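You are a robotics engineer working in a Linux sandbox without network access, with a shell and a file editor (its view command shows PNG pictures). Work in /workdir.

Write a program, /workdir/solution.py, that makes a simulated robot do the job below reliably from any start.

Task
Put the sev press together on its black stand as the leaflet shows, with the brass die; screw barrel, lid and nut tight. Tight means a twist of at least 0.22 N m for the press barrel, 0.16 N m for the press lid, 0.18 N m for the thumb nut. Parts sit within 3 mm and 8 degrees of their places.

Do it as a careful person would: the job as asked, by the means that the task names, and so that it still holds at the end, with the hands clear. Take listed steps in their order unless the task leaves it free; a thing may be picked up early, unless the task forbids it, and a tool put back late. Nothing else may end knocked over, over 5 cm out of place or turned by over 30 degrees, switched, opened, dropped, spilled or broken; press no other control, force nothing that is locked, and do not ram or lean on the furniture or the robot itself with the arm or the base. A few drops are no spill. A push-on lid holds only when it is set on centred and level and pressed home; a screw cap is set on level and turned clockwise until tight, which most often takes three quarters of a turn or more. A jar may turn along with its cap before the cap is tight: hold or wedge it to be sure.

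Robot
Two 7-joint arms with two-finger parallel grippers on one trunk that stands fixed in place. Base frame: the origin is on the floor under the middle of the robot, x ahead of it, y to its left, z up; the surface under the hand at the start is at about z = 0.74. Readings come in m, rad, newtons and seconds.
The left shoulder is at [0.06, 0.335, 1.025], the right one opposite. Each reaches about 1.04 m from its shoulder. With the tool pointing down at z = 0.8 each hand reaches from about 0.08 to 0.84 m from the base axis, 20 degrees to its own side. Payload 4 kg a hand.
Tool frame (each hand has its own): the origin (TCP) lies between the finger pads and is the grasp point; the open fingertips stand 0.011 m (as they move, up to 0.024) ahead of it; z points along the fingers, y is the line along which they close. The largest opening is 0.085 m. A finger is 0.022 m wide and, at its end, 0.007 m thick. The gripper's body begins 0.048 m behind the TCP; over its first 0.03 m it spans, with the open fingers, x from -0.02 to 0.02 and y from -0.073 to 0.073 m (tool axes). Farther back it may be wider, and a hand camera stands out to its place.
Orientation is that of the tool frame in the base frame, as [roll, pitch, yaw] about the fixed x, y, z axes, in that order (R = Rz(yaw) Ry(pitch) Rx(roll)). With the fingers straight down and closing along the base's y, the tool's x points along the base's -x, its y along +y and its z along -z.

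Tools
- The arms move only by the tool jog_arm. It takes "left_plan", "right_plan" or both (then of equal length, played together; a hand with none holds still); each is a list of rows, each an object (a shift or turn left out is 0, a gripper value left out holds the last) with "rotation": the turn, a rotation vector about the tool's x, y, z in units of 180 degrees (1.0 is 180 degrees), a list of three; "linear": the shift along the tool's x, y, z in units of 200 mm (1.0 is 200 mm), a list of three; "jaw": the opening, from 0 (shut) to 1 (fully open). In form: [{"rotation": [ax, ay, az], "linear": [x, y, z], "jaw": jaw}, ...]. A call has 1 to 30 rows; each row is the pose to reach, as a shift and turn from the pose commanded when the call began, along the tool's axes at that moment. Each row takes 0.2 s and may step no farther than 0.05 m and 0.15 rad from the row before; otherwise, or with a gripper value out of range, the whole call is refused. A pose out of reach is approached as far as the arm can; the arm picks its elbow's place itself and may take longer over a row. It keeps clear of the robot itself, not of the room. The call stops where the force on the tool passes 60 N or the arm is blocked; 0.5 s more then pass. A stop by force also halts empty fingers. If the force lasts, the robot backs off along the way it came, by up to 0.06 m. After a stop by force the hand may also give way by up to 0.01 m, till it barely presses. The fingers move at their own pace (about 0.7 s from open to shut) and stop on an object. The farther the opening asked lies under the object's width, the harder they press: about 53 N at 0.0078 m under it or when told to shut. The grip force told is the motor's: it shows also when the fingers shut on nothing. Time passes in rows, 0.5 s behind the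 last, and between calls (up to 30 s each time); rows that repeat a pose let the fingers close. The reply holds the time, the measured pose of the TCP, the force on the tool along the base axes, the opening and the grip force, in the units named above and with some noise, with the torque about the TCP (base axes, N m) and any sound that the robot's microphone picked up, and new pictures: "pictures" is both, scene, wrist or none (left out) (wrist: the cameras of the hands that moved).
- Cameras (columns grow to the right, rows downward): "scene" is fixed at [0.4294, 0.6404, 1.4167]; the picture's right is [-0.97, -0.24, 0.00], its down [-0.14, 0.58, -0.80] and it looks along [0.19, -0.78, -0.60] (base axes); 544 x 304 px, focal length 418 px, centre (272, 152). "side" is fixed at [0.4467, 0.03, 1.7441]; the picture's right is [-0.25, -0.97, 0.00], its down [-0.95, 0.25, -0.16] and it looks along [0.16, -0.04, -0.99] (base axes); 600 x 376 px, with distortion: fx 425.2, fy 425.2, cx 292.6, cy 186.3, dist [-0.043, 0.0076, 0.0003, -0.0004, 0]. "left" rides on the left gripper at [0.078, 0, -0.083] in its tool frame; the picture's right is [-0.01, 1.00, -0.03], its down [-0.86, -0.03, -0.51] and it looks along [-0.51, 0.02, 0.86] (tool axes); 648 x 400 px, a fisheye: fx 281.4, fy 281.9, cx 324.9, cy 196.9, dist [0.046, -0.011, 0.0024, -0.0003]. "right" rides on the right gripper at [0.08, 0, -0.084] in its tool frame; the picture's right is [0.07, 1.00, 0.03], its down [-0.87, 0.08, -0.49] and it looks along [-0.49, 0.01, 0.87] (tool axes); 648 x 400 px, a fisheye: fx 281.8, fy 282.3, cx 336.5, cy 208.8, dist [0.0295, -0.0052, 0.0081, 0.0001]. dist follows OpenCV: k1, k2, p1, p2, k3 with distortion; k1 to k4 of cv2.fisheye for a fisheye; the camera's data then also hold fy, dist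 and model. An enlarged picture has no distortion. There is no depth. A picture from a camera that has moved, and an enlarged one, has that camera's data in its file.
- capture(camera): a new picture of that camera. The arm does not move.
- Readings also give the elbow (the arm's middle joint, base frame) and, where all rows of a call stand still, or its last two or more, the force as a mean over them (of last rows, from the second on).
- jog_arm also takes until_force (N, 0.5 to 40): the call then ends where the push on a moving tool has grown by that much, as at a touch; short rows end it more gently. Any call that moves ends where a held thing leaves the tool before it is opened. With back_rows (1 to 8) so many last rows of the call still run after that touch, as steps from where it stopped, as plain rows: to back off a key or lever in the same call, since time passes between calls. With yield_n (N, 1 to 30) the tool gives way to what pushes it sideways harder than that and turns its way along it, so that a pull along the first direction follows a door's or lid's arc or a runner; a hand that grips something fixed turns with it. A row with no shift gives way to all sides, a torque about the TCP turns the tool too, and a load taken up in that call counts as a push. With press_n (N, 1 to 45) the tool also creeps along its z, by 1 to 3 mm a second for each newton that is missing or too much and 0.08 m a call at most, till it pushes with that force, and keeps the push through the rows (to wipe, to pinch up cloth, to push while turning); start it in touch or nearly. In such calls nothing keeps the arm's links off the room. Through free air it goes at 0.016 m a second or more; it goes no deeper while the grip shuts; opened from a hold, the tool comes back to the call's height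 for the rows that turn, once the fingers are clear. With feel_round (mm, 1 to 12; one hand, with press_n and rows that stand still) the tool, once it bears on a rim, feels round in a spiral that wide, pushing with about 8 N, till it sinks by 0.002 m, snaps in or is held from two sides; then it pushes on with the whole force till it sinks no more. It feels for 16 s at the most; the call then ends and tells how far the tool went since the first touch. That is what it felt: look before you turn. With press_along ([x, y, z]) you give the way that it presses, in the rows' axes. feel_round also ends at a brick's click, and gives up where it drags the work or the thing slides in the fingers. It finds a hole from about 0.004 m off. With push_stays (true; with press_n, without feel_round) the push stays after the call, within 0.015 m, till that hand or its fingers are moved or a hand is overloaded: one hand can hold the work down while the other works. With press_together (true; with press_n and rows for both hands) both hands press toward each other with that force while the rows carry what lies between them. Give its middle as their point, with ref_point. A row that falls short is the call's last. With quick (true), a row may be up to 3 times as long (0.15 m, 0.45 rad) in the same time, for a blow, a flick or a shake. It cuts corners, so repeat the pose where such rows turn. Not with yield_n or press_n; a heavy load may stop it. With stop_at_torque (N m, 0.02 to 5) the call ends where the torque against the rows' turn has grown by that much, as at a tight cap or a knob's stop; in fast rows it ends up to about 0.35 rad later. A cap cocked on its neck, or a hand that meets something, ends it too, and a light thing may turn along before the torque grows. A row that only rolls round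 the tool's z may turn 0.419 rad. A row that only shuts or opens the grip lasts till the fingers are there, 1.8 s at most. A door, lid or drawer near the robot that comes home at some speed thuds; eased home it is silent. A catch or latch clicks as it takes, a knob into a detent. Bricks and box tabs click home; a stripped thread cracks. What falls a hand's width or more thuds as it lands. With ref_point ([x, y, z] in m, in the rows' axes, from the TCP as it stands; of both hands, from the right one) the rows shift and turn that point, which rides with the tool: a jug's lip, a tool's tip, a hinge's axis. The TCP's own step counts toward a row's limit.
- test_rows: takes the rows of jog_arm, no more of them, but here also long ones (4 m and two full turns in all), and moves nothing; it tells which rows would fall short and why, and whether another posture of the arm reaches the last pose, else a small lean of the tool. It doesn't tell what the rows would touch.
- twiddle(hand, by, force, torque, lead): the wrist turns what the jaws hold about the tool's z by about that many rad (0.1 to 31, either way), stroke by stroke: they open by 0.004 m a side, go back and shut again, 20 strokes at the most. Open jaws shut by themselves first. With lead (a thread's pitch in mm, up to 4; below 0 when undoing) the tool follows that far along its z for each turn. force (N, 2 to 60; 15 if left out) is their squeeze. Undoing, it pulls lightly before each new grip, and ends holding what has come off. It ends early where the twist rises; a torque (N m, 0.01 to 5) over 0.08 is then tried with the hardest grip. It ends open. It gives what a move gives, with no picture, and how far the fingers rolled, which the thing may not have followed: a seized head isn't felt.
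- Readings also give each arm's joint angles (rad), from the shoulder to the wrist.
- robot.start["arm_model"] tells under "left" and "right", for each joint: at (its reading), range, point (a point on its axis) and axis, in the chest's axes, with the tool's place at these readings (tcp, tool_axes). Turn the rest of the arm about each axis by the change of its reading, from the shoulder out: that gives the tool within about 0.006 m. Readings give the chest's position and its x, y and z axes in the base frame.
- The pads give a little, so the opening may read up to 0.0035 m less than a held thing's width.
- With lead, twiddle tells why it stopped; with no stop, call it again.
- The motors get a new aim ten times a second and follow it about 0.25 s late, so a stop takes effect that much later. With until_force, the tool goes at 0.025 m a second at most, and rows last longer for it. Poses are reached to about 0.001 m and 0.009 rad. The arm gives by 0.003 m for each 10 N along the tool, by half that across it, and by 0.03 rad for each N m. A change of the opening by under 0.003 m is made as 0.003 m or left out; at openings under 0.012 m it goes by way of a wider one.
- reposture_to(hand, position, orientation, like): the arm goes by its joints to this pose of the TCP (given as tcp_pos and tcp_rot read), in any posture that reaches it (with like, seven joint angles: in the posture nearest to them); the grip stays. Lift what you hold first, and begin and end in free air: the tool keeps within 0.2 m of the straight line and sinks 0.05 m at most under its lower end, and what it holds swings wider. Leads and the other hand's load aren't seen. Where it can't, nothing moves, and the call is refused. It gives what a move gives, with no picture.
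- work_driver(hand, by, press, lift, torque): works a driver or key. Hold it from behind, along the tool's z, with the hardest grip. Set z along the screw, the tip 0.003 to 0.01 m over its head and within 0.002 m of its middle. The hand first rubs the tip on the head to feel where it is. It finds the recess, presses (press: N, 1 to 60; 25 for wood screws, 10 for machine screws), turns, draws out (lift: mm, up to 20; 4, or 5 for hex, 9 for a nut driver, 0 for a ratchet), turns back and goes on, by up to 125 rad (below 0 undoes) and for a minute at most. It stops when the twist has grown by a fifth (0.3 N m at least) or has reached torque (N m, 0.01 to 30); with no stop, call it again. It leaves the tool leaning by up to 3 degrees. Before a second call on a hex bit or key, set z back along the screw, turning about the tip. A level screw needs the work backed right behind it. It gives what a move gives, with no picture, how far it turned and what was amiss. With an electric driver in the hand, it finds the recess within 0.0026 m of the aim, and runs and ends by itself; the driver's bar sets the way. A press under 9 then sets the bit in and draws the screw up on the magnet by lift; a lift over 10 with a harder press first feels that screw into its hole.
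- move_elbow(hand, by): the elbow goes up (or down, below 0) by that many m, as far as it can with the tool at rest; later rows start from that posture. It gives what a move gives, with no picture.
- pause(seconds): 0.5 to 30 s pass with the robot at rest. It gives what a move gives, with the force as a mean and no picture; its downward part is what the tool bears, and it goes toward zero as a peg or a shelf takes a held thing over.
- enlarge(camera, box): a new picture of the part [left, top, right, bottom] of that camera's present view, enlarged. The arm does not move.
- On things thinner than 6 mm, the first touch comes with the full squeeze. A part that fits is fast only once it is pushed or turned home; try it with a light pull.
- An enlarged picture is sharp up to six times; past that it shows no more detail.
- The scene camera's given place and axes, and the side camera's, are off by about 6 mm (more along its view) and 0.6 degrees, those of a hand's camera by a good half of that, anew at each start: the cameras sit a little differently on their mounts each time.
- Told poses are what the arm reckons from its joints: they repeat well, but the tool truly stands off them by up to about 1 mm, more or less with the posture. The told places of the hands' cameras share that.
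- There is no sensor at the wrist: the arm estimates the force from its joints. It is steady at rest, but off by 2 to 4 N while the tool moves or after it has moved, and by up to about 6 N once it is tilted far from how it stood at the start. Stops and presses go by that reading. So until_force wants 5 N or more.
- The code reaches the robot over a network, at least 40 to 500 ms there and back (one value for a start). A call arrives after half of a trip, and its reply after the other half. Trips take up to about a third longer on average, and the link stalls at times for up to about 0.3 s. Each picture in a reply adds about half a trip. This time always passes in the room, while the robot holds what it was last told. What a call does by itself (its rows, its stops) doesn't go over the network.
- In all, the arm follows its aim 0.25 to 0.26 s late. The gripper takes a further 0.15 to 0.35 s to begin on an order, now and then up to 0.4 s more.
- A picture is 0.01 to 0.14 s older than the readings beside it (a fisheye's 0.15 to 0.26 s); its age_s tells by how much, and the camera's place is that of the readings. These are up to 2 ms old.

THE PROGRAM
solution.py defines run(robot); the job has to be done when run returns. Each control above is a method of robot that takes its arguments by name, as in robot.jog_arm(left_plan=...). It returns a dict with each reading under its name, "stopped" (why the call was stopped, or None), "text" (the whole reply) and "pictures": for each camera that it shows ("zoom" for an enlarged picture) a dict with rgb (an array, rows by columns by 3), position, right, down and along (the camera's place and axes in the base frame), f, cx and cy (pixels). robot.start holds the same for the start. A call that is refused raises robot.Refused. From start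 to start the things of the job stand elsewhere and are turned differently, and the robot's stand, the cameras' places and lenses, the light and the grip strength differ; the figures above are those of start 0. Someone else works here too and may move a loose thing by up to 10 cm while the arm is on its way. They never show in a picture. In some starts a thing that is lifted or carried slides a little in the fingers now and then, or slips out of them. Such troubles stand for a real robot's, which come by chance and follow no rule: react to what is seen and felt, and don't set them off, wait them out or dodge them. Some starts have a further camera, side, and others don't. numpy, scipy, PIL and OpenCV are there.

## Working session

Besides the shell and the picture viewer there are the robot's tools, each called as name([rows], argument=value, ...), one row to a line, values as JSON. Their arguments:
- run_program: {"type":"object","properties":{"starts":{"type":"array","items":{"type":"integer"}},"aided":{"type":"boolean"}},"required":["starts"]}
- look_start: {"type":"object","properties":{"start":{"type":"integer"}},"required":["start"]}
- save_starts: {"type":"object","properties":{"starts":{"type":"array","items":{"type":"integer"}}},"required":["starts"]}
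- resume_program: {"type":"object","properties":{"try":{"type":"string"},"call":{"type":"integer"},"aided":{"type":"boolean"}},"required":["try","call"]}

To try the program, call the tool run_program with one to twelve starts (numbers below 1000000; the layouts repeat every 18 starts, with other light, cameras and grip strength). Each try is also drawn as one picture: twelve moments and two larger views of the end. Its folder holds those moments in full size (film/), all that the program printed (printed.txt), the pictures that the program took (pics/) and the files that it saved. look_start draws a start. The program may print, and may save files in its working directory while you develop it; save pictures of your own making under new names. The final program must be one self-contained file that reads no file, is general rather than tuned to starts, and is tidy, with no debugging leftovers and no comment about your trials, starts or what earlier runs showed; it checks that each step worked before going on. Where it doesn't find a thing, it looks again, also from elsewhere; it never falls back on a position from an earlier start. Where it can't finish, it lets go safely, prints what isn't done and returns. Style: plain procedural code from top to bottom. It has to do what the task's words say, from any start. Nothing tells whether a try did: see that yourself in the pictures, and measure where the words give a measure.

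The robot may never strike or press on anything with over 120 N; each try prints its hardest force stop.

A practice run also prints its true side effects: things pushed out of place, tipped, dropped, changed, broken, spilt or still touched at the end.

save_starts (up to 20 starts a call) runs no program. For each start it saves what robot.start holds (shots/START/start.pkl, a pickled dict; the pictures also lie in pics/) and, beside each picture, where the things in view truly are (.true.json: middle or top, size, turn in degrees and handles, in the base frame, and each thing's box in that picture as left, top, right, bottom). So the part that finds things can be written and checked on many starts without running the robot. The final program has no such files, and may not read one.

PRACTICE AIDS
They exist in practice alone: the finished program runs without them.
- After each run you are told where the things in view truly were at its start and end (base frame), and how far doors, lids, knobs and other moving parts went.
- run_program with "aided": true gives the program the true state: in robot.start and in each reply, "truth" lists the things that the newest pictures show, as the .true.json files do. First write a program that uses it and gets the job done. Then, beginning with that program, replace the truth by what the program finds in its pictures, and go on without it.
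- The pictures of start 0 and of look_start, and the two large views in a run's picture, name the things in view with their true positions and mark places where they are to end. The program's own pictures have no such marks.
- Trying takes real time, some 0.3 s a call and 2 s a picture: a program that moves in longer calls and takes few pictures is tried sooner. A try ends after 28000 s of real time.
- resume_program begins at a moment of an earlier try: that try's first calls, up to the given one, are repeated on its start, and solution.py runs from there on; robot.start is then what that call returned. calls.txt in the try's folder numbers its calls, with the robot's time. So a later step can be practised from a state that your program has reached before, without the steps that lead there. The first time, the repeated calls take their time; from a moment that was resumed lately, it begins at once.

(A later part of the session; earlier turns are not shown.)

```bash
cd /workdir && cat src/f_parts.py src/g_plan.py
```

```text
# ---------------------------------------------------------------- finding the parts

def brass(view):
    _, red, yellow = cv2.split(view.colour)
    return ramp(yellow - abs(red), 0.03, 0.2)


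def reddish(view):
    _, red, yellow = cv2.split(view.colour)
    return ramp(red - 0.6 * abs(yellow), 0.04, 0.14)


def plain(view):
    light, red, yellow = cv2.split(view.colour)
    return (1 - view.bare) * ramp(light, -0.6, -0.3) * ramp(np.hypot(red, yellow), 0.2, 0.1)


# For each part: its colour, and the ways it may rest, the usual one first. Such a stance is the
# tilt about the part's y, the height of its middle, and its size seen from above along x and y.
ON_REST = (0, 0.015, 0.024, 0.024)
LOOKS = {
    "die": (brass, [(0, 0.0055, 0.045, 0.045), (np.pi, 0.0055, 0.045, 0.045), (QUARTER, 0.0225, 0.014, 0.045)]),
    "ring": (reddish, [(0, 0.004, 0.056, 0.056)]),
    "barrel": (plain, [(1.625, 0.0283, 0.125, 0.056), (0, 0.0595, 0.062, 0.062)]),
    "plunger": (plain, [(0, 0.078, 0.044, 0.044), (1.69, 0.0133, 0.16, 0.018)]),
    "lid": (brass, [(0, 0.009, 0.059, 0.059), (np.pi, 0.009, 0.059, 0.059), (QUARTER, 0.0294, 0.02, 0.059)]),
    "buffer": (black, [(0, 0.007, 0.026, 0.026), (QUARTER, 0.0129, 0.016, 0.026)]),
    "handle": (reddish, [(0, 0.009, 0.024, 0.122), (QUARTER, 0.011, 0.02, 0.122)]),
    "washer": (plain, [ON_REST, (0, 0.001, 0.024, 0.024)]),
    "nut": (brass, [(0, 0.006, 0.028, 0.028), (QUARTER, 0.0137, 0.014, 0.028)]),
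}
ALL_ROUND = np.linspace(0, 2 * np.pi, 29, endpoint=False)


def middle_of(part):
    return part.place + part.turn[:, 2] * height_of(part.name) / 2


def span_of(name):
    return max(LOOKS[name][1][0][2:])


def twist_of(turn):
    return np.arctan2(-turn[0, 1], turn[1, 1])


def off_part(part):
    return outside(GRID - middle_of(part), part.stance[2:], twist_of(part.turn))


def on_rest(part):
    return part.stance == ON_REST


def colour_share(views, part):
    """How much of a part's outline has the colour that it should have."""
    shares = []
    for view in views:
        pixels = outline_in(view, part.name, part.place, part.turn)[1]
        rating = cv2.dilate(LOOKS[part.name][0](view), disc(1.5))
        shares.append(read_at(rating, pixels[None]).mean() if len(pixels) else 0)
    return np.mean(shares)


def leaning_stances(name):
    """The ways a part may lie when it is propped on something."""
    long = height_of(name) > 0.1
    last = max(QUARTER, *(stance[0] for stance in LOOKS[name][1]))
    for tilt in np.arange(1, 2.2, 0.1) if long else np.arange(0.1, last, 0.22):
        points = (body_points(name) - UP * height_of(name) / 2) @ tilted(tilt).T
        yield (tilt, 0.002 - points[:, 2].min(), *np.ptp(points[:, :2], axis=0))


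def floor_under(point):
    return np.r_[point[:2], S.table + 0.008 * (off_plate(point) < 0)]


def fit_stance(views, name, stance, spot, twists, seeds=3):
    """Fits a part that rests on a spot or near it."""
    turn = tilted(stance[0])
    askew = 0.06 if off_plate(spot) < max(stance[2:]) / 2 or stance not in LOOKS[name][1] else 0.003
    part = locate(views, name, spot + UP * stance[1] - turn[:, 2] * height_of(name) / 2, turn, 0.013,
                  [0.004, 0.004, 0.0007 + 0.04 * askew, askew, askew, 0.05], twists if stance[2] != stance[3] else [0], seeds=seeds)
    part.stance, part.floor = stance, spot[2]
    return part


def both_ways(twist, count, step):
    """Some twists round a given one and round its opposite."""
    return np.add.outer([twist, twist + np.pi], (np.arange(count) - count // 2) * step).ravel()


def candidates(views, name, stance):
    """Things that may be this part in this stance."""
    colour, (tilt, height, *size) = LOOKS[name][0], stance
    taken = (S.heights > 0).astype(np.uint8)
    large = cv2.morphologyEx(taken * (off_plate(GRID) > 0), cv2.MORPH_OPEN, np.ones((85, 85)))
    seen = from_above(views, colour, height if height < 0.07 else 0.01) * (taken > large)
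    offsets = GRID[:101, :101] - GRID[50, 50]
    twists = np.arange(0, np.pi, 0.1) if size[0] != size[1] else [0]
    ratings = []
    for twist in twists:
        off = outside(offsets, size, twist)
        body, surround = off < 0, abs(off - 0.007) < 0.004
        ratings.append(cv2.filter2D(seen, -1, body / body.sum() - surround / surround.sum()))
    found = []
    count = (4 if len(twists) > 1 else 7) * (2 if colour is plain else 1)
    handy = outside(GRID - [S.stand[0] - 0.06, S.stand[1], 0], (0.72, 1.0), 0, 0.1) < 0
    for spot in peaks(np.max(ratings, 0) * (handy > cv2.dilate(large, disc(6))), 0.025, count):
        row, column = np.round((spot[:2] - CORNER) / CELL).astype(int)
        twist = twists[np.argmax([rating[row, column] for rating in ratings])]
        near = steepest(views, spot, 4)
        if near and all(apart(spot, decoy) > 0.012 for decoy in S.decoys[name]):
            part = fit_stance(near, name, stance, floor_under(spot), both_ways(twist, 5, 0.07))
            part.merit = part.score * ramp(colour_share(near, part), 0.4, 0.9)
            found += [part] * int(part.merit > 0.08)
    return sorted(found, key=lambda part: -part.merit)


def look_round(shift):
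    """Surveys the table anew, with the tall parts that still lie on it."""
    views = survey(shift)
    S.heights = carve(views)
    S.lying = {name: part for name in ("barrel", "plunger") if name not in S.built
               for part in candidates(views, name, LOOKS[name][1][0])[:1]}
    map_room(S.built)
    return views


def hidden_share(point, eye, blocks):
    """How much of what lies round a point is hidden from an eye by some blocks."""
    rays = point + level_shifts(0.015, 0.0075)[:, None] + np.linspace(0.02, 0.8, 50)[:, None] * (eye - point)
    heights, hidden = rays[..., 2] - S.table, np.zeros(len(rays), bool)
    for block in blocks:
        hidden |= ((outside(rays - block.centre, *block.shape) < 0) & (block.bottom < heights) & (heights < block.top)).any(1)
    return hidden.mean()


def look_closely(hand, point, radius, distance, blocks=()):
    """Two enlarged pictures of a point, from above and at a slant, or from lower down where blocks are in the way."""
    views, points = [], hand_points(FULL_GAP)
    steep = [(0, 0, 0.5), (0, 0, 0.3), (0, 0, 0.1)]
    slanted = [(-0.5, 0, 0.7), (-0.4, 0, 0.45), (0, 0.45, 0.5), (0, -0.45, 0.5), (0.2, 0.4, 0.15), (0.2, -0.4, 0.15)]
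    low = [viewpoint(hand, point + spin(heading) @ [ahead, 0, height], heading, lean)
           for ahead, height, lean in ((-0.16, 0.24, 0.7), (-0.22, 0.2, 0.9))
           for heading in bearing(hand, point) + np.array([0, 0.5, -0.5, 1, -1, 1.5, -1.5, 2, -2])]
    for choices in (steep, slanted):
        poses = [viewpoint(hand, point + spin(heading) @ [ahead, aside, 1] * distance, heading, lean)
                 for heading in bearing(hand, point) + SIDE[hand] * np.array([0, 0.7]) for ahead, aside, lean in choices] + low
        costs = []
        for rank, pose in enumerate(poses):
            eye = placed(pose, camera_on(hand))
            costs.append(0.05 * rank + min(strain(hand, pose), 6) + min(crowding(clearance(pose, points) - 0.01), 50)
                         + 8 * hidden_share(point, eye, blocks)
                         + 20 * any(np.linalg.norm(eye - view.eye) < 0.25 * distance for view in views))
        travel(hand, poses[np.argmin(costs)], FULL_GAP)
        views.append(close_view(hand, point, radius))
        for block in blocks:
            offsets = level_shifts(0.07, 0.002)
            patch = block.centre + offsets[outside(offsets, *block.shape) < 0.0015]
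            blank(views[-1], np.vstack([patch + UP * max(block.bottom, 0.025), patch + UP * block.top]))
    return views


def look_at_spot(spot, radius):
    """Two close views of a spot where a part may rest."""
    hand = "left" if spot[1] > 0 else "right"
    park(OTHER[hand])
    blocks = [block for block in press_blocks(S.built).values() if block.top > spot[2] - S.table + 0.01]
    height = 0.42 if apart(spot, S.stand) < 0.2 and S.built else 0.34
    return look_closely(hand, spot + UP * 0.01, radius, S.table + height - spot[2] - 0.01, blocks)


def inspect(guess):
    """Looks closely at what may be a part. Returns the part in the stance that fits best."""
    name, spot, twist = guess.name, np.r_[middle_of(guess)[:2], guess.floor], twist_of(guess.turn)
    views = look_at_spot(spot, max(*guess.stance[2:], height_of(name)) / 2 + 0.025)

    def worth(fit):
        return (fit.score - 0.3) * sum(len(outline_in(view, name, fit.place, fit.turn)[0]) for view in views)

    fits = [fit_stance(views, name, stance, spot, both_ways(twist, 9, 0.03) if stance == guess.stance else ALL_ROUND)
            for stance in LOOKS[name][1]]
    part = max(fits, key=worth)
    if on_rest(part):
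        rest = locate(views, "rest", part.place - UP * 0.014, LEVEL, 0.006, LOOSE, np.arange(0, np.pi, 0.03))
        part.turn, part.score = rest.turn, min(part.score, rest.score + 0.2)
        note("rest", rest.score)
    note("inspect", name, np.array([fit.score for fit in fits]), part.stance[0], middle_of(part), twist_of(part.turn))
    if part.score < PARTS[name].sure:
        twists = both_ways(twist, 11, 0.05) if max(guess.stance[2:]) > 0.1 else ALL_ROUND
        part = max([part] + [fit_stance(views, name, stance, spot, twists, 2) for stance in leaning_stances(name)], key=worth)
        note("leaning", part.score, np.arccos(part.turn[2, 2]), middle_of(part))
    return part


def on_block(name, block):
    """What looks most like a part that has fallen on a block of the stand or the press."""
    top, offsets = block.centre + UP * block.top, level_shifts(0.08, 0.018)
    views = look_at_spot(top, max(block.shape[0]) / 2 + 0.025)
    fits = [fit_stance(views, name, stance, top + offset, ALL_ROUND, 1)
            for offset in offsets[outside(offsets, *block.shape) < 0.005] for stance in LOOKS[name][1] if stance != ON_REST]
    return max(fits, key=lambda fit: fit.score)


def guesses(name, views, usual):
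    """Things that may be a part, the likeliest first. The wider searches are made only once they are needed."""
    yield from usual[:1]
    others = usual + [part for stance in LOOKS[name][1][1:] for part in candidates(views, name, stance)]
    others.sort(key=lambda part: -part.merit)
    yield from others[:3]
    for key, block in press_blocks(S.built).items():
        if key in ("front", "back", "bridge", "lid", "handle") and height_of(name) < 0.1:
            yield on_block(name, block)
    yield from others[3:8]


def find(name):
    for shift in SURVEY_SHIFTS:
        views = look_round(shift)
        usual, tried = candidates(views, name, LOOKS[name][1][0]), []
        for guess in guesses(name, views, usual):
            note("guess", name, guess.stance[0], middle_of(guess), guess.score)
            if any(np.linalg.norm(middle_of(guess) - middle) < 0.012 for middle in tried):
                continue
            tried.append(middle_of(guess))
            part = inspect(guess)
            if part.score > PARTS[name].sure:
                S.decoys[name] += [middle_of(other) for other in usual if apart(other.place, part.place) > 0.12]
                return part
    raise Lost(f"the {name} is nowhere to be seen")


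# ---------------------------------------------------------------- choosing grips

def kind_of(width, squeeze, corner, entry, rest, home, pitch, lean, sure, guide):
    sizes = dict(width=width, squeeze=squeeze, corner=corner, entry=entry, rest=rest, home=home, pitch=pitch)
    return SimpleNamespace(**{key: value / 1000 for key, value in sizes.items()}, lean=lean, sure=sure, guide=guide)


# In the leaflet's order. In mm: the width in the grip, the squeeze, the height of the pads' lowest
# corner over the part's foot; the foot's height over the table where the part meets the press, where
# it comes to rest and where it is home; the thread's pitch. Then the best lean, the score of a fit
# that can be trusted, and the thing by which the part is aimed.
PARTS = {
    "die": kind_of(45, 3.5, 4.5, 82, 79, 79, 0, 0.3, 0.55, "neck"),
    "ring": kind_of(6, 3.5, 3, 90, 82, 82, 0, 0, 0.55, "die"),
    "barrel": kind_of(51, 8, 80, 90, 78, 71, 3, 0.45, 0.3, None),
    "plunger": kind_of(12, 7, 106, 190, 90, 90, 0, 0.55, 0.45, "barrel"),
    "lid": kind_of(59, 6, 3, 246, 185, 178, 3, 0.55, 0.55, "stud"),
    "buffer": kind_of(25.6, 2.5, 2, 246, 196, 196, 0, 0.45, 0.55, "stud"),
    "handle": kind_of(22, 6, 2.5, 246, 215, 215, 0, 0.6, 0.55, "stud"),
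    "washer": kind_of(24, 4, -5, 246, 233, 233, 0, 0.45, 0.65, "stud"),
    "nut": kind_of(28, 6, 3, 246, 242.5, 235, 1.25, 0.5, 0.52, "stud"),
}
OFF_CENTRE = {"ring": 0.0237}   # the soft ring is held by its wall
LET_FALL = {"ring": 0.005, "washer": 0.006}   # the fingers keep these from going all the way down
OFF_BEARING = np.arange(-2.4, 2.41, 0.2)
HOVER = 0.03
NUDGES = [toward(2.4 * k) * (0.001 + 0.00015 * k) for k in range(9)]


def open_gap(name):
    return PARTS[name].width + (0.018 if name in ("ring", "barrel", "plunger") else 0.01)


def stands(part):
    return part.turn[2, 2] > 0.7


def pads_on(point, floor, width, heading, lean, roll=0.0):
    """The pose with the pads on a point, or as far above it as keeps them over a floor."""
    turn = axes(heading, lean, roll)
    lowest = point[2] - abs(turn[2]) @ [0.011, width / 2 + 0.016, 0.012]
    return np.r_[point - turn[:, 2] * (tip(width) - 0.012) + UP * max(floor - lowest, 0), heading, lean, roll]


def grasp_pose(part, *angles):
    kind = PARTS[part.name]
    if stands(part):
        point = part.place + part.turn[:, 2] * kind.corner - axes(*angles)[:, 1] * OFF_CENTRE.get(part.name, 0)
        return pads_on(point, max(point[2], S.table + 0.0003), kind.width, *angles)
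    point = part.place + part.turn[:, 2] * max(kind.corner, height_of(part.name) / 2)
    return pads_on(point, middle_of(part)[2] - part.stance[1] + 0.002, kind.width, *angles)


def hold_of(part, place, turn):
    """How a part lies in a hand: its middle in the tool's frame, and the lean at which it stands upright."""
    axis = turn.T @ part.turn[:, 2]
    if abs(axis[1]) > 0.7:
        axis = turn[2]
    return SimpleNamespace(name=part.name, middle=turn.T @ (middle_of(part) - place), lean=np.arctan2(axis[0], -axis[2]))


def load_at(hold, place, turn):
    """The foot and axes of a held part."""
    own = turn @ axes(-QUARTER, hold.lean).T
    return place + turn @ hold.middle - own[:, 2] * height_of(hold.name) / 2, own


def load_points(hold):
    foot, own = load_at(hold, np.zeros(3), LEVEL)
    return foot + body_points(hold.name) @ own.T


def pose_with(hold, middle, *angles):
    """The pose that brings a held part's middle to a place."""
    return np.r_[middle - axes(*angles) @ hold.middle, angles]


def upright_at(hold, foot, heading):
    return pose_with(hold, foot + UP * height_of(hold.name) / 2, heading, hold.lean, 0)


def crowding(room):
    return np.inf if room < 0.002 else 5000 * max(0.02 - room, 0) ** 2


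def table_cost(hand, pose, points):
    """How poor a pose close to the table is."""
    cost = strain(hand, shifted(pose, UP * HOVER))
    if cost == np.inf or placed(pose, points[points[:, 2] < -0.012])[:, 2].min() < S.table + 0.006:
        return np.inf
    return cost + crowding(clearance(pose, points)) + abs(pose[1] - S.shoulder[hand][1])


def grasps(part):
    """All ways to take a part from where it lies, as (cost, hand, pose)."""
    points, twist, found = hand_points(open_gap(part.name)), twist_of(part.turn), []
    for hand in HANDS:
        headings, rolls = bearing(hand, part.place) + OFF_BEARING, [0]
        if part.name == "handle":
            headings = [twist - QUARTER, twist + QUARTER]
        elif abs(part.turn[2, 2]) < 0.7:
            headings, rolls = [twist, twist + np.pi], [0, -0.25, 0.25, -0.5, 0.5] if part.name == "barrel" else [0]
        elif on_rest(part):
            headings = headings[abs(np.sin(headings - twist)) < 0.45]
        for heading in headings:
            for lean in np.arange(-0.8, 1.06, 0.1):
                for roll in rolls:
                    pose = grasp_pose(part, outward(hand, part.place, heading), lean, roll)
                    cost = table_cost(hand, pose, points) + 2 * abs(roll)
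                    if part.name == "washer":
                        cost += 2 * np.sin(heading - twist) ** 2 if on_rest(part) else 20 * abs(lean)
                    found += [(cost, hand, pose)] * int(cost < np.inf)
    return sorted(found, key=lambda grasp: grasp[0])


def ends_on_press(hand, hold):
    """Poses with a held part over the press, as (cost, pose)."""
    kind, points = PARTS[hold.name], hand_points(open_gap(hold.name))
    if not (abs(hold.lean) < 1.7 if hold.name == "barrel" else -0.01 < hold.lean < 0.8):
        return []
    ends = []
    for heading in bearing(hand, S.stand) + OFF_BEARING:
        high, low = (upright_at(hold, S.axis[hand] + UP * height, heading) for height in (kind.entry + HOVER, kind.rest))
        cost = max(strain(hand, high), strain(hand, low)) + (1.5 if kind.lean else 8) * abs(abs(hold.lean) - kind.lean)
        if hold.name == "handle":
            cost += strain(hand, swung(low, S.axis[hand], -SIDE[hand] * 1.8))
        if cost < np.inf:
            ends.append((cost + crowding(clearance(low, points[points[:, 2] < -0.07])), high))
    return ends


def ends_on_table(hand, hold, stance):
    """Poses with a held part on a free spot of the table, a step nearer to its usual stance."""
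    stances = LOOKS[hold.name][1]
    tilt, height = stances[-1 if stance[0] == np.pi or hold.name == "washer" else 0][:2]
    angles = [(hold.lean + tilt, 0), (hold.lean - tilt, 0)]
    if hold.name == "handle" and stance[0]:
        angles, height = [(hold.lean, 1), (hold.lean, -1)], 0.03
    handy = np.linalg.norm(GRID[..., :2] - [S.stand[0] - 0.2, SIDE[hand] * 0.12], axis=2)
    spot = GRID.reshape(-1, 3)[np.argmax(np.minimum(S.room[..., 0], 0.12) - 0.25 * handy - (S.heights > 0))]
    points = hand_points(open_gap(hold.name))
    poses = [pose_with(hold, spot + UP * (S.table + height), heading, *angle)
             for heading in bearing(hand, spot) + OFF_BEARING[::2] for angle in angles]
    return [(table_cost(hand, pose, points) + (hold.name == "barrel") * abs(np.cos(pose[3])), pose) for pose in poses]


def plan(part, onto_press):
    """The best way to take a part and bring it onto the press or to a free spot: hand, grasp and end pose."""
    map_room(S.built, part)
    options, best_end = [], {}
    for cost, hand, pose in grasps(part):
        hold = hold_of(part, pose[:3], axes(*pose[3:]))
        key = hand, round(hold.lean, 1)
        if key not in best_end:
            ends = ends_on_press(hand, hold) if onto_press else ends_on_table(hand, hold, part.stance)
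            best_end[key] = min(ends, key=lambda end: end[0], default=(np.inf, None))
        if best_end[key][0] < np.inf:
            options.append((cost + best_end[key][0], hand, pose, hold, best_end[key][1]))
    for cost, hand, pose, hold, end in sorted(options, key=lambda option: option[0])[:12]:
        points = hand_points(open_gap(part.name))
        there = route(hand, pose_of(hand), pose, points)
        onward = route(hand, pose, end, np.vstack([points, load_points(hold)]))
        room = min(clearance(passed, points) for passed in there + onward)
        note("plan", part.name, onto_press, hand, cost, pose, end, room)
        if room >= 0.002:
            park(OTHER[hand])
            if can_follow(hand, there) and can_follow(hand, there + onward):
                return hand, pose, end
    return None
```

```bash
cd /workdir && cat src/h_steps.py src/i_job.py; cat exp/log.py; cat mk.sh
```

```text
# ---------------------------------------------------------------- taking parts and setting them down

def settle(hand, pose, point=np.zeros(3)):
    """Goes to a pose nearby, and corrects it till a point that rides with the tool is in its place."""
    wanted = placed(pose, point)
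    for _ in range(4):
        if move(hand, pose, pose, step=0.02)["stopped"]:
            raise Trouble(f"the {hand} arm was stopped: {S.read['stopped']}")
        place, turn = tool(hand)
        miss = wanted - place - turn @ point
        if np.linalg.norm(miss) < 0.0004:
            break
        pose = shifted(pose, np.clip(miss, -0.003, 0.003))
    note("settle", _, miss * 1000)


def lower(hand, by, step=0.002):
    """Goes straight down, no farther than the first touch."""
    return move(hand, shifted(pose_of(hand), -UP * by), step=step, until_force=7)["stopped"]


def reach_for(hand, part, pose):
    """Brings the open fingers round a part, after a last look from just above it. Returns the part as seen then."""
    name = part.name
    travel(hand, shifted(pose, UP * HOVER), open_gap(name))
    view = close_view(hand, middle_of(part), max(part.stance[2:]) / 2 + 0.014)
    seen = locate([view], name, part.place, part.turn, 0.005, [0.003, 0.003, 0.0003, 0.002, 0.002, 0.02])
    seen.stance = part.stance
    note("last look", name, seen.score, (seen.place - part.place) * 1000)
    if seen.score < 0.7 * PARTS[name].sure:
        raise Trouble(f"the {name} is no longer where it was")
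    twist = wrap(twist_of(seen.turn) - twist_of(part.turn))
    settle(hand, shifted(grasp_pose(seen, pose[3] + twist, *pose[4:]), UP * 0.02))
    if lower(hand, 0.02, 0.004):
        left = tool(hand)[0][2] - pose[2]
        move(hand, shifted(pose_of(hand), UP * 0.0007))
        if left > 0.003:
            raise Trouble(f"the fingers met something on their way to the {name}")
    return seen


def see_load(hand):
    """How a part seems to lie in the fingers."""
    hold, (place, turn) = S.holds[hand], tool(hand)
    name = hold.name
    view = close_view(hand, place + turn @ hold.middle, span_of(name) / 2 + 0.02)
    slack, frame = [0.002, 0.002, 0.0007, 0.002, 0.002, 0.015], turn[:, [2, 0, 1]]
    foot, own = load_at(hold, place, turn)
    if name == "buffer":
        own = own * [gap_of(hand) / PARTS[name].width, 1.01, 1]
    part = locate([view], name, foot, own, 0.003, slack, frame=frame)
    slid = locate([view], name, foot, own, 0.014, slack, np.linspace(-0.4, 0.4, 21), frame=frame)
    note("load", name, part.score, slid.score, gap_of(hand), S.read[hand + "_grip_force"])
    if slid.score > part.score + 0.06:
        part = slid
    return hold_of(part, place, turn), part.score


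def take(hand, part, pose):
    kind = PARTS[part.name]
    part = reach_for(hand, part, pose)
    gap = grip(hand, kind.width - kind.squeeze)
    if not -0.0045 < gap - kind.width < 0.003:
        raise Trouble(f"the fingers did not close on the {part.name}")
    hold = S.holds[hand] = hold_of(part, *tool(hand))
    hold.middle[1] = OFF_CENTRE.get(part.name, 0)
    # The camera tells depth poorly, but the part's height is known as long as it hasn't been lifted.
    hold.seen, hold.score = see_load(hand)
    sight, up = hold.seen.middle - camera_on(hand), tool(hand)[1][2]
    if hold.score > kind.sure:
        note("  first", (hold.seen.middle - hold.middle) * 1000, hold.seen.lean - hold.lean)
        hold.middle = hold.seen.middle + sight * (up @ (hold.middle - hold.seen.middle)) / (up @ sight)


def check_load(hand):
    """Makes sure that a part is still in the fingers, and allows for how it has slid."""
    hold = S.holds[hand]
    seen, score = see_load(hand)
    if score < 0.65 * max(hold.score, PARTS[hold.name].sure):
        raise Trouble(f"the {hold.name} does not show in the fingers")
    note("  change", (seen.middle - hold.seen.middle) * 1000, seen.lean - hold.seen.lean)
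    hold.middle, hold.lean = hold.middle + seen.middle - hold.seen.middle, hold.lean + seen.lean - hold.seen.lean
    hold.seen = seen
    note("  mid", tool(hand)[0] + tool(hand)[1] @ hold.middle)
    return hold


def release(hand, name):
    """Opens the fingers and lifts them off a part."""
    grip(hand, open_gap(name))
    S.holds.pop(hand, None)
    move(hand, within_reach(hand, shifted(pose_of(hand), UP * HOVER)), step=0.015)


def set_down(hand, end):
    name = S.holds[hand].name
    travel(hand, shifted(end, UP * 0.02))
    lower(hand, 0.022)
    release(hand, name)
    move(hand, within_reach(hand, shifted(pose_of(hand), UP * 0.15)))


def foot_height(hand):
    return load_at(S.holds[hand], *tool(hand))[0][2] - S.axis[hand][2]


def downward(hand):
    return (-S.aim[hand][1][2]).tolist()


def aim_point(hand, name):
    """The point of the table under the neck, die, barrel or stud that is to take a part."""
    guide, axis = PARTS[name].guide, S.axis[hand]
    if not guide:
        return np.r_[(axis + S.fitted.place)[:2] / 2, axis[2]]
    foot = axis + UP * (NECK if guide == "neck" else PARTS.get(guide, PARTS["plunger"]).home)
    view = close_view(hand, foot + UP * height_of(guide), 0.02 if guide == "stud" else 0.036)
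    fit = locate([view], guide, foot, LEVEL, 0.004, [0.002, 0.002, 0.0002, 0.001, 0.001, 0.001])
    note("aim", guide, fit.score, (fit.place - foot) * 1000)
    return np.r_[fit.place[:2], axis[2]] if fit.score > 0.35 else axis


def turn_onto_square(hand, centre):
    """Turns the handle under a light push till it sinks over the plunger's square. Tells whether it did."""
    home = PARTS["handle"].home
    for _ in range(8):
        if foot_height(hand) < home + 0.011:
            lower(hand, foot_height(hand) - home)
            return True
        way = [swung(pose_of(hand), centre, -SIDE[hand] * 0.05 * k) for k in range(1, 6)]
        play({hand: way}, press_n=6, press_along=downward(hand))
        note("square", foot_height(hand), S.read["stopped"])
    move(hand, shifted(pose_of(hand), UP * 0.002))
    play({hand: [swung(pose_of(hand), centre, SIDE[hand] * 0.1 * k) for k in range(1, 21)]})
    return False


def turn_along_stand(hand):
    """Turns the held handle as nearly along the stand as the arm allows."""
    pose, centre = pose_of(hand), load_at(S.holds[hand], *tool(hand))[0]
    angles = [angle for angle in np.arange(-2, 2, 0.03) if strain(hand, swung(shifted(pose, UP * HOVER), centre, angle)) < 1.2]
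    angle = min(angles, key=lambda angle: abs(np.sin(pose[3] + angle - S.long_side)) + 0.03 * abs(angle), default=0)
    play({hand: [swung(pose, centre, part) for part in np.linspace(0, angle, 20)]})


def feel_down(hand, centre, end):
    """Lets the held part down to a height, trying a little to each side where it catches. Tells whether it got there."""
    name = S.holds[hand].name
    kind, middle = PARTS[name], pose_of(hand)
    for tries, nudge in enumerate(NUDGES):
        lower(hand, foot_height(hand) - end + 0.002 * bool(kind.pitch))
        note("down", name, tries, foot_height(hand), bool(S.read["stopped"]), S.read[hand + "_ft_force"])
        doubt = 0.001 * tries + (0.006 if name in ("barrel", "plunger", "buffer") else 0.0022)
        if foot_height(hand) < end + min(doubt, max((kind.entry - end) / 2, 0.0022)):
            return True
        if name == "handle" and foot_height(hand) < kind.entry - 0.008 and turn_onto_square(hand, centre):
            return True
        move(hand, shifted(pose_of(hand), UP * 0.003))
        middle[2:] = pose_of(hand)[2:]
        move(hand, shifted(middle, nudge))
    return False


def centre_ring(hand, heading):
    """Eases a ring that hangs on the die's rim to the middle, from two sides, so that it falls home."""
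    for swing in (0.75, -0.75):
        poses = [pads_on(S.axis[hand], S.axis[hand][2] + PARTS["ring"].home + 0.002, 0.054, heading + swing, lean)
                 for lean in (0.2, 0.35, 0.5)]
        pose = min(poses, key=lambda pose: strain(hand, shifted(pose, UP * HOVER)) + pose[4])
        travel(hand, shifted(pose, UP * HOVER), 0.074)
        settle(hand, pose)
        grip(hand, 0.054)
        aside = 0.0012 * axes(*pose[3:])[:, 1]
        move(hand, *(shifted(pose_of(hand), aside * sign) for sign in (1, -1, 0)), step=0.0005)
        grip(hand, 0.064)
        move(hand, shifted(pose, UP * HOVER))


def slide_on(hand, heading):
    """Brings the held part over the press and lets it down till it rests there."""
    name = S.holds[hand].name
    kind = PARTS[name]
    for _ in range(3):
        aside = spin(heading) @ [-0.042, SIDE[hand] * 0.026, 0] * bool(kind.guide)
        above = UP * (kind.entry + HOVER)
        travel(hand, within_reach(hand, upright_at(S.holds[hand], S.axis[hand] + above + aside, heading)))
        centre = aim_point(hand, name)
        pose = upright_at(S.holds[hand], centre + above, heading)
        move(hand, pose, pose, step=0.03)
        hold = check_load(hand)
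        settle(hand, upright_at(hold, centre + UP * (kind.entry + 0.005), heading), load_at(hold, np.zeros(3), LEVEL)[0])
        if feel_down(hand, centre, kind.rest + LET_FALL.get(name, 0)):
            return
        move(hand, shifted(pose_of(hand), UP * (kind.entry + HOVER - foot_height(hand))), step=0.01)
    raise Trouble(f"the {name} would not go on")


def on_press(hand, name):
    """Looks for a part on the press. Returns it with its height, or None."""
    kind, axis = PARTS[name], S.axis[hand]
    top = axis + UP * (kind.rest + height_of(name))
    radius = {"barrel": 0.055, "plunger": 0.03}.get(name, span_of(name) / 2 + 0.016)
    views = look_closely(hand, top, radius, max(kind.entry + axis[2] - top[2], 0) + 0.17)
    shape = "stud" if name == "plunger" else name
    twists = np.arange(0, np.pi, 0.03) if name == "handle" else [0]
    askew = 0.002 if name == "plunger" else 0.05
    fits = [locate(views, shape, axis + UP * height, LEVEL, 0.005, [0.003, 0.003, 0.003, askew, askew, 0.03], twists)
            for height in np.r_[np.arange(kind.home, kind.rest + 0.009, 0.003), kind.entry]]
    part = max(fits, key=lambda fit: fit.score)
    part.name, part.height = name, part.place[2] - axis[2]
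    part.stance = next(stance for stance in LOOKS[name][1][::-1] if stance[0] == 0)
    note("on press", name, part.score, (part.place - axis) * 1000, np.arccos(part.turn[2, 2]), twist_of(part.turn))
    return part if part.score > 0.8 * kind.sure else None


def seated(hand, part, height):
    off_axis = np.hypot(*(part.place - S.axis[hand])[:2])
    return part.height < height + 0.0025 and off_axis < 0.003 and part.turn[2, 2] > np.cos(0.1)


# ---------------------------------------------------------------- screwing

TIGHT = 0.35   # N m: what the task asks for, and a reserve for the error of the reading


def steady_handle(hand):
    """Grips the handle by its end and turns it along the stand."""
    axis = S.axis[hand] + UP * (PARTS["handle"].home + 0.009)
    now, wanted = (min((line, line + np.pi), key=lambda way: SIDE[hand] * np.sin(way)) for line in (S.handle, S.long_side))
    pose = pads_on(axis - toward(now) * 0.047, 0, 0.022, outward(hand, axis, now), 1.1)
    travel(hand, shifted(pose, UP * HOVER - toward(now) * 0.01), 0.04)
    settle(hand, pose)
    if not 0.0175 < grip(hand, 0.016) < 0.026:
        raise Trouble("the fingers did not close on the handle")
    play({hand: [swung(pose_of(hand), axis, angle) for angle in np.linspace(0, wrap(wanted - now), 16)]})
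    S.handle = wanted


def best_stroke(hand, part):
    """The headings between which the hand swings, and its lean."""
    points, other = hand_points(open_gap(part.name)), OTHER[hand]
    other_hand = cKDTree(placed(pose_of(other), hand_points(gap_of(other))))
    headings, strokes = bearing(hand, part.place) + OFF_BEARING, []
    for lean in (0.35, 0.5, 0.65):
        poses = [grasp_pose(part, heading, lean) for heading in headings]
        costs = [strain(hand, pose) + crowding(clearance(pose, points[points[:, 2] < -0.07]))
                 + crowding(other_hand.query(placed(pose, points[points[:, 2] < -0.02]))[0].min() - 0.015) for pose in poses]
        strokes += [(max(costs[k:k + span + 1]) - 0.25 * span + abs(lean - 0.5), headings[k + span], headings[k], lean)
                    for span in range(3, 11) for k in range(len(headings) - span)]
    note("stroke", np.array(min(strokes)))
    if min(strokes)[0] == np.inf:
        raise Trouble(f"there is no room to turn the {part.name}")
    return min(strokes)[1:]


def twist_on(hand, centre):
    """The torque on a hand about the upright line through a centre."""
    return (S.read[hand + "_torque"] + np.cross(tool(hand)[0] - centre, S.read[hand + "_ft_force"]))[2]


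def resists(hand, centre):
    """Tries to turn a freshly gripped part in small steps, over which the torque reading hardly drifts."""
    twists = [twist_on(hand, centre)]
    while len(twists) < 8 and min(twists[-2:]) < twists[0] + TIGHT:
        move(hand, swung(pose_of(hand), centre, -0.018))
        twists.append(twist_on(hand, centre))
    note("twists", np.array(twists) - twists[0], S.read[hand + "_grip_force"])
    return min(twists[-2:]) > twists[0] + TIGHT


def screw(hand, part):
    """Turns a part clockwise, stroke by stroke, till it has proved tight twice running."""
    kind = PARTS[part.name]
    first, last, lean = best_stroke(hand, part)
    left = max(part.height - kind.home, 0)
    part = reach_for(hand, part, grasp_pose(part, (first + last) / 2, lean))
    lead, turned, stopped, proofs = kind.pitch / (2 * np.pi), 0.0, False, 0

    def pose_at(heading, angle):
        return shifted(grasp_pose(part, heading, lean), -UP * min(angle * lead, left + 0.001))

    for _ in range(int(left / lead / (first - last)) + 16):
        play({hand: [pose_at(pose[3], turned) for pose in steps(pose_of(hand), [pose_at(first, turned)] * 2)]})
        overdue = turned > left / lead + 2
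        if abs(grip(hand, kind.width - (0.012 if overdue else 0.006)) - kind.width) > 0.004:
            raise Trouble(f"the fingers did not close on the {part.name}")
        proofs = proofs + 1 if (stopped or overdue) and resists(hand, part.place) else 0
        if proofs == 2:
            release(hand, part.name)
            return
        if not proofs:
            way = [pose_at(heading, turned + first - heading) for heading in np.linspace(pose_of(hand)[3], last, 18)[1:]]
            stopped = play({hand: way}, stop_at_torque=0.4)["stopped"]
            note("stroke", turned + first - pose_of(hand)[3], bool(stopped), S.read[hand + "_ft_force"], gap_of(hand))
        turned += first - pose_of(hand)[3]
        grip(hand, kind.width + 0.011)
    raise Trouble(f"the {part.name} did not come tight")


# ---------------------------------------------------------------- the job

def measure_up(shift):
    """Finds the stand, and with its neck how each camera really sits. Tells whether that worked."""
    found = find_stand(survey(shift))
    if not found:
        return False
    neck, S.long_side = found
    S.middle = neck[1]
    pad_views = {hand: close_view(hand, tool(hand)[0], 0.062) for hand in HANDS}
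    fits = {}
    for hand in HANDS:
        park(OTHER[hand])
        views = []
        for swing, lean, distance, ahead in ((-1.5, 0.3, 0.26, 0), (-0.7, 0.7, 0.26, -0.03), (0, 0.5, 0.33, 0),
                                             (0, 0.1, 0.25, 0), (0.7, 0.7, 0.26, -0.03), (1.5, 0.3, 0.26, 0)):
            heading = bearing(hand, neck) + swing
            travel(hand, viewpoint(hand, neck + UP * distance + toward(heading) * ahead, heading, lean))
            views.append(close_view(hand, neck, 0.042))
        fits[hand] = fit_mount(pad_views[hand], views, neck)
        if not fits[hand]:
            return False
        note("mount", hand, fits[hand][0] * 1000, fits[hand][1])
    S.mount = {hand: fit[0] for hand, fit in fits.items()}
    S.axis = {hand: fit[1] - UP * NECK for hand, fit in fits.items()}
    S.stand = np.mean(list(S.axis.values()), 0)
    S.table = S.stand[2]
    return True


def shift_aside(part):
    """Moves a part to a free spot, and turns it toward its usual stance."""
    way = plan(part, False)
    if not way:
        raise Trouble(f"there is no way to take the {part.name}")
    hand, grasp, end = way
    take(hand, part, grasp)
    set_down(hand, end)


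def take_stock():
    """Tells the press's nut from others like it. Returns the parts that the growing press would hem in."""
    views = look_round(SURVEY_SHIFTS[0])
    found = {name: candidates(views, name, LOOKS[name][1][0]) for name in PARTS}
    kit = np.mean([S.stand] + [parts[0].place for name, parts in found.items() if parts and name != "nut"], 0)
    nuts = sorted((nut for nut in found["nut"] if nut.merit > 0.55 * found["nut"][0].merit),
                  key=lambda nut: np.linalg.norm(nut.place - kit))
    note("stock", *[np.array([part.merit for part in parts[:2]]).round(2) for parts in found.values()], *[nut.place for nut in nuts])
    while nuts and nuts[0].merit < PARTS["nut"].sure and not inspect(nuts[0]):
        del nuts[0]
    found["nut"], S.foreign = nuts, [nut.place for nut in nuts[1:]]
    hemmed = []
    for name in ("lid", "buffer", "handle", "nut"):
        for part in found[name][:1]:
            map_room(list(PARTS)[:list(PARTS).index(name)], part)
            if off_plate(part.place) < 0.1 and not any(cost < 1.8 and -0.01 < pose[4] < 0.8 for cost, _, pose in grasps(part)):
                hemmed.append(name)
    note("hemmed", hemmed)
    return hemmed


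def let_go():
    """Sets down whatever the hands still hold, and takes them out of the way."""
    for hand in sorted(HANDS, key=lambda hand: -tool(hand)[0][2]):
        hold = S.holds.get(hand)
        if hold and (S.read[hand + "_grip_force"] > 5 or hold.name == "buffer"):
            cost, end = min(ends_on_table(hand, hold, LOOKS[hold.name][1][0]), key=lambda end: end[0])
            if cost < np.inf:
                with suppress(Trouble):
                    set_down(hand, end)
        if gap_of(hand) < FULL_GAP - 0.005:
            grip(hand, gap_of(hand) + 0.012)
        S.holds.pop(hand, None)
        with suppress(Trouble):
            park(hand, afresh=True)


def set_on(name):
    """Fetches a part and sets it on the press. Returns the hand, and the part as it sits there."""
    part = lying = find(name)
    way = plan(part, True) if stands(part) or name == "barrel" else None
    if not way:
        shift_aside(part)
        raise Trouble(f"the {name} had to be laid down anew")
    hand, grasp, end = way
    for _ in range(4):
        take(hand, part, grasp)
        slide_on(hand, end[3])
        if name == "handle":
            turn_along_stand(hand)
            S.handle = pose_of(hand)[3]
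        release(hand, name)
        map_room(S.built + [name], lying)
        part = on_press(hand, name)
        if name == "ring" and not (part and seated(hand, part, PARTS[name].rest)):
            centre_ring(hand, bearing(hand, S.stand))
            part = on_press(hand, name)
        if not part:
            raise Trouble(f"the {name} did not stay on the press")
        if name == "handle":
            S.handle = twist_of(part.turn) + QUARTER
        if seated(hand, part, PARTS[name].rest):
            return hand, part
        heading = end[3] + (wrap(2 * (S.handle - end[3])) / 2 if name == "handle" else 0)
        grasp = grasp_pose(part, heading, PARTS[name].lean)
    raise Lost(f"the {name} does not sit in its place")


def tighten(hand, part):
    name, helper = part.name, OTHER[hand]
    for _ in range(3):
        try:
            if name == "nut":
                park(hand)
                steady_handle(helper)
            screw(hand, part)
            tight = True
        except Trouble as trouble:
            print(trouble)
            tight = False
        if name == "nut" or not tight:
            let_go()
        part = on_press(hand, name)
        if not part:
            raise Trouble(f"the {name} came off the press")
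        if tight and seated(hand, part, PARTS[name].home):
            return
    raise Lost(f"the {name} could not be screwed tight")


def fit_part(name):
    for _ in range(8):
        try:
            hand, part = set_on(name)
            if PARTS[name].pitch:
                tighten(hand, part)
            S.built.append(name)
            S.fitted = part
            return
        except (Trouble, S.robot.Refused) as trouble:
            print(f"{trouble}; trying again")
            note("TROUBLE", trouble)
            let_go()
    raise Lost(f"the {name} could not be fitted")


def run(robot):
    begin(robot)
    try:
        for hand in HANDS:
            straighten(hand)
        if not any(measure_up(shift) for shift in SURVEY_SHIFTS):
            raise Lost("the stand is nowhere to be seen")
        for name in take_stock():
            try:
                shift_aside(find(name))
            except Trouble:
                let_go()
        for name in PARTS:
            fit_part(name)
        print("The press is together, with barrel, lid and nut tight.")
    except (Lost, Trouble, robot.Refused) as reason:
        print(f"Not done: {', '.join(name for name in PARTS if name not in S.built)} ({reason}).")
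    let_go()


import pickle,time,traceback,os
_T0=time.time(); _N=[0,0]; _TRUTH={}; _ELB=[0,-99]
_NM={'fine sev die':'die','sealing ring':'ring','press barrel':'barrel','press plunger':'plunger','press lid':'lid','rubber buffer':'buffer','press handle':'handle','steel washer':'washer','thumb nut':'nut'}
def _f(x):
    if isinstance(x,np.ndarray): return '['+' '.join('%.4g'%round(float(v),4 if abs(x).max()<1.2 else 2) for v in x.ravel())+']'
    if isinstance(x,(float,np.floating)): return '%.4g'%round(float(x),4)
    return str(x)
def note(*a):
    if str(a[0])=='test' and 'every row' in a[1]: return
    with open('log.txt','a') as f: f.write('c%d v%d t%d '%(_N[0],_N[1]-1,S.read['t'])+' '.join(map(_f,a))+'\n')
_call,_make_view,_run,_fit_part=call,make_view,run,fit_part
def call(name,**k):
    r=_call(name,**k); _N[0]+=1
    if 'truth' in r:
        _TRUTH.clear(); _TRUTH.update({_NM[t['name']]:t for t in r['truth'] or [] if t['name'] in _NM})
    if name in('jog_arm','reposture_to'):
        extra=[l[:110] for l in r['text'].split('\n') if l and not l.startswith(('left_','right_','chest','t:','left joints','right joints','stops so far','hardest')) and 'as much as was asked' not in l and 'torque grew' not in l and 'pics/' not in l and 'picture' not in l[:12]]
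        if extra: note('   >>',extra)
        if S.axis and S.middle-r['right_elbow'][1]>.52 and _N[0]>_ELB[1]+40: note('   ELBOW',S.middle-r['right_elbow'][1],r['right_elbow']); _ELB[1]=_N[0]
    return r
def make_view(hand,picture,held_at,gap):
    c=dict(picture); c['rgb']=cv2.imencode('.png',np.asarray(picture['rgb']),[cv2.IMWRITE_PNG_COMPRESSION,1])[1]
    c.update(hand=hand,tool=held_at,gap=gap,mount=S.mount[hand],call=_N[0],tag=[f.name for f in traceback.extract_stack()[-6:-1]],truth=dict(_TRUTH),built=list(S.built),hold=S.holds.get(hand),axis=dict(S.axis))
    with open('views.pkl','ab') as f: pickle.dump(c,f)
    _N[1]+=1
    n=list(PARTS)[min(len(S.built),8)]
    if n in _TRUTH and 'survey' not in c['tag'] and S.axis:
        t=(n,_TRUTH[n]['centre'],_TRUTH[n]['tilt'],_TRUTH[n]['yaw'])
        if t!=_ELB[0]: note('   true',*t)
        _ELB[0]=t
    return _make_view(hand,picture,held_at,gap)
_resists=resists
def resists(hand,centre):
    def y(): return [(n[:3],_TRUTH[n]['yaw'],_TRUTH[n]['centre'][2]) for n in ('nut','plunger','handle') if n in _TRUTH]
    a=y(); o=twist_on(OTHER[hand],centre); r=_resists(hand,centre)
    if len(S.built)==8: note('   nut',a,y(),'other',twist_on(OTHER[hand],centre)-o)
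    return r
def debug_look(hand,text):
    note('  dbg',text); close_view(hand,tool(hand)[0]+tool(hand)[1][:,2]*0.02,0.045)
def fit_part(name):
    note('=====',name,'real',round(time.time()-_T0),'cpu',round(time.process_time()))
    with open('state.pkl','ab') as f: pickle.dump((name,_N[0],{k:v for k,v in vars(S).items() if k in('shoulder','aim','mount','axis','built','foreign','handle','table','stand','long_side','middle','fitted')}),f)
    if name==globals().get('_UNTIL'): raise Lost('dev end')
    _fit_part(name)
def run(robot):
    try: _run(robot)
    except Exception: print(traceback.format_exc()[-900:]); note('CRASH',traceback.format_exc())
    note('end real',round(time.time()-_T0),'cpu',round(time.process_time()))
#!/bin/bash
cd /workdir; cat src/[a-y]_*.py "$@" > solution.py; python -c "import solution" && rm -rf __pycache__
```

```bash
cd /workdir && cat tools/ed.py; echo ----; cat tools/res.py; echo ----; cat tools/sum.sh; echo ----; cat tools/lg.sh; echo ----; cat tools/show.py; echo ----; cat tools/dev.py; ls runs | tail -20; ls exp tools; nproc; free -g
```

```text
import re
def sub(f,a,b):
    f='/workdir/src/'+[x for x in __import__('os').listdir('/workdir/src') if x.startswith(f+'_')][0] if len(f)==1 else f
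    s=open(f).read(); assert s.count(a)==1,(f,s.count(a),a); open(f,'w').write(s.replace(a,b))
def setdef(name,text):
    import glob
    for f in glob.glob('/workdir/src/*.py'):
        s=open(f).read()
        m=re.search(r'^def '+name+r'\(.*?(?=\n\n\n|\n*\Z)',s,re.S|re.M)
        if m:
            t=text.strip('\n')
            if t: s=s[:m.start()]+t+s[m.end():]
            else: s=s[:m.start()].rstrip('\n')+s[m.end():]
            open(f,'w').write(s); return
    raise KeyError(name)
----
"""python tools/res.py RUN PART body.py  -> builds solution.py that restores the state saved at PART and runs body()"""
import sys,pickle,base64,subprocess
run,part,body=sys.argv[1:4]
with open(f'/workdir/runs/{run}/state.pkl','rb') as f:
    while True:
        n,c,st=pickle.load(f)
        if n==part: break
open('/tmp/res.py','w').write(f'''
_ST=pickle.loads(__import__('base64').b64decode({base64.b64encode(pickle.dumps(st))!r}))
def _run(robot):
    S.robot,S.read=robot,robot.start
    S.wide,S.lying,S.holds={{}},{{}},{{}}
    vars(S).update(_ST)
    r=call('jog_arm',left_plan=[{{}}],right_plan=[{{}}],pictures='wrist')
    _N[0]={sys.argv[4] if len(sys.argv)>4 else c}+1
    if {len(sys.argv)>4}: S.aim={{h:tool(h) for h in HANDS}}
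    for h in HANDS: wide_view(h,r)
    S.heights=np.zeros(GRID.shape[:2]); map_room(S.built)
    body()
def rest_of_job():
    try:
        for name in PARTS:
            if name not in S.built: fit_part(name)
    except (Lost,Trouble) as e: print('LOST',e)
    let_go()
'''+(open(body).read() if body!='-' else 'body=rest_of_job\n'))
subprocess.run(['/workdir/mk.sh','exp/log.py','/tmp/res.py'])
print('state at call',c)
----
#!/bin/bash
for d in /workdir/runs/$1_*; do echo "## $(basename $d) $(tail -1 $d/log.txt)"; grep -E "TROUBLE|CRASH|SHORT|ELBOW|>>|hemmed \['|down [a-z]+ [1-9]|test " $d/log.txt | cut -c1-150 | head -${2:-14}; done
----
#!/bin/bash
# lg.sh RUN [from [to]]
f=/workdir/runs/$1/log.txt
if [ -n "$2" ]; then sed -n "/===== $2/,/===== ${3:-xxx}/p" $f; else cat $f; fi | grep -Ev "guess|settle|stroke .* False|mount scores|  mid |  first |straighten" | cut -c1-${W:-170}
----
"""python tools/show.py RUN cols size v1 v2 a-b ..."""
exec(open('/workdir/tools/dev.py').read())
L=load_views(sys.argv[1]); cols,size=int(sys.argv[2]),int(sys.argv[3]); ids=[]
for a in sys.argv[4:]:
    ids+=list(range(int(a.split('-')[0]),int(a.split('-')[-1])+1))
ims=[]
for i in ids:
    if i>=len(L): break
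    im=(cv2.imdecode(L[i]['rgb'],1)**.7*5.3).clip(0,255).astype('u1'); k=size/max(im.shape[:2]); im=cv2.resize(im,None,fx=k,fy=k,interpolation=cv2.INTER_AREA)
    o=np.zeros((size,size,3),'u1'); o[:im.shape[0],:im.shape[1]]=im[:size,:size]; cv2.putText(o,str(i),(3,14),0,.5,(255,255,0),1); ims.append(o)
while len(ims)%cols: ims.append(ims[0]*0)
cv2.imwrite('/tmp/o.png',np.vstack([np.hstack(ims[i:i+cols]) for i in range(0,len(ims),cols)])[...,::-1])
----
import sys,pickle,glob,time; sys.path.insert(0,'/workdir/tools')
from truth import *
from sheet import sheet
for f in sorted(glob.glob('/workdir/src/[a-y]_*.py')): exec(compile(open(f).read(),f,'exec'))
np.set_printoptions(precision=2,suppress=True,linewidth=200)
S.mount={h:np.zeros(6) for h in HANDS}
S.shoulder={h:np.array([.06,SIDE[h]*.33,1.025]) for h in HANDS}
def colimg(c): return np.clip(128*np.exp(np.dstack([c[...,0]+(2*c[...,1]+c[...,2])/3,c[...,0]+(c[...,2]-c[...,1])/3,c[...,0]-(c[...,1]+2*c[...,2])/3])),0,255).astype('u1')
def V(c): return make_view(c.get('hand') or c['cam'],c,c['tool'],c.get('gap',.085))
def draw(v,name,place,turn,im=None,col=(0,255,0)):
    im=(v.rgb**.7*5.3).clip(0,255).astype('u1') if im is None else im
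    for q in outline_in(v,name,place,turn)[1]: cv2.circle(im,tuple(np.round(q*16).astype(int).tolist()),20,col,-1,cv2.LINE_AA,4)
    return im
I3=np.eye(3)
def note(*a): pass
NM={'fine sev die':'die','sealing ring':'ring','press barrel':'barrel','press plunger':'plunger','press lid':'lid','rubber buffer':'buffer','press handle':'handle','steel washer':'washer','thumb nut':'nut'}
MN={v:k for k,v in NM.items()}
def load_survey(s):
    D=pickle.load(open('/workdir/tools/cal.pkl','rb'))
    L=pickle.load(open(glob.glob(f'/workdir/runs/01[89]_start{s}/log.pkl')[0],'rb'))
    S.table=truth(s)['press lid']['foot_top_z'][0]
    for h in HANDS: S.mount[h]=D[s,h][0] if (s,h) in D else np.zeros(6)
    vs=[V(c) for c in L if c.get('tag','survey')=='survey'][:8]
    for v in vs: mark_table(v)
    try: C=pickle.load(open('/tmp/stands2.pkl','rb'))
    except Exception: C={}
    if s not in C: C[s]=find_stand(vs); pickle.dump(C,open('/tmp/stands2.pkl','wb'))
    S.stand,S.long_side=C[s]; S.handle=S.long_side; S.heights=carve(vs)
    return vs
ALL=list(range(18))+[20,21,22,23]
def load_views(run):
    L=[]
    with open(f'/workdir/runs/{run}/views.pkl','rb') as f:
        while True:
            try: L.append(pickle.load(f))
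            except EOFError: return L
def W(c,mount=None):
    c=dict(c); c['rgb']=cv2.imdecode(c['rgb'],1); S.mount[c['hand']]=c['mount'] if mount is None else mount
    return V(c)
def pic(v): return (v.rgb**.7*5.3).clip(0,255).astype('u1')
022_start16
022_start3
022_start8
023_start3
024_start3
025_start3
026_start3
027_start17
027_start3
027_start8
028_start14
029_start17
029_start3
029_start5
031_start0
031_start12
031_start14
031_start2
031_start3
031_start4
exp:
base.py
e1.py
e2.py
e3.py
e4.py
e5.py
e6.py
e7.py
e8.py
e9.py
log.py
s1.py
s2.py
s3.py
vis.py

tools:
cal.pkl
dev.py
ed.py
lg.sh
mont.py
parts.pkl
res.py
sheet.py
show.py
stands.pkl
sum.sh
truth.py
2
               total        used        free      shared  buff/cache   available
Mem:               3           0           2           0           0           3
Swap:              0           0           0
```

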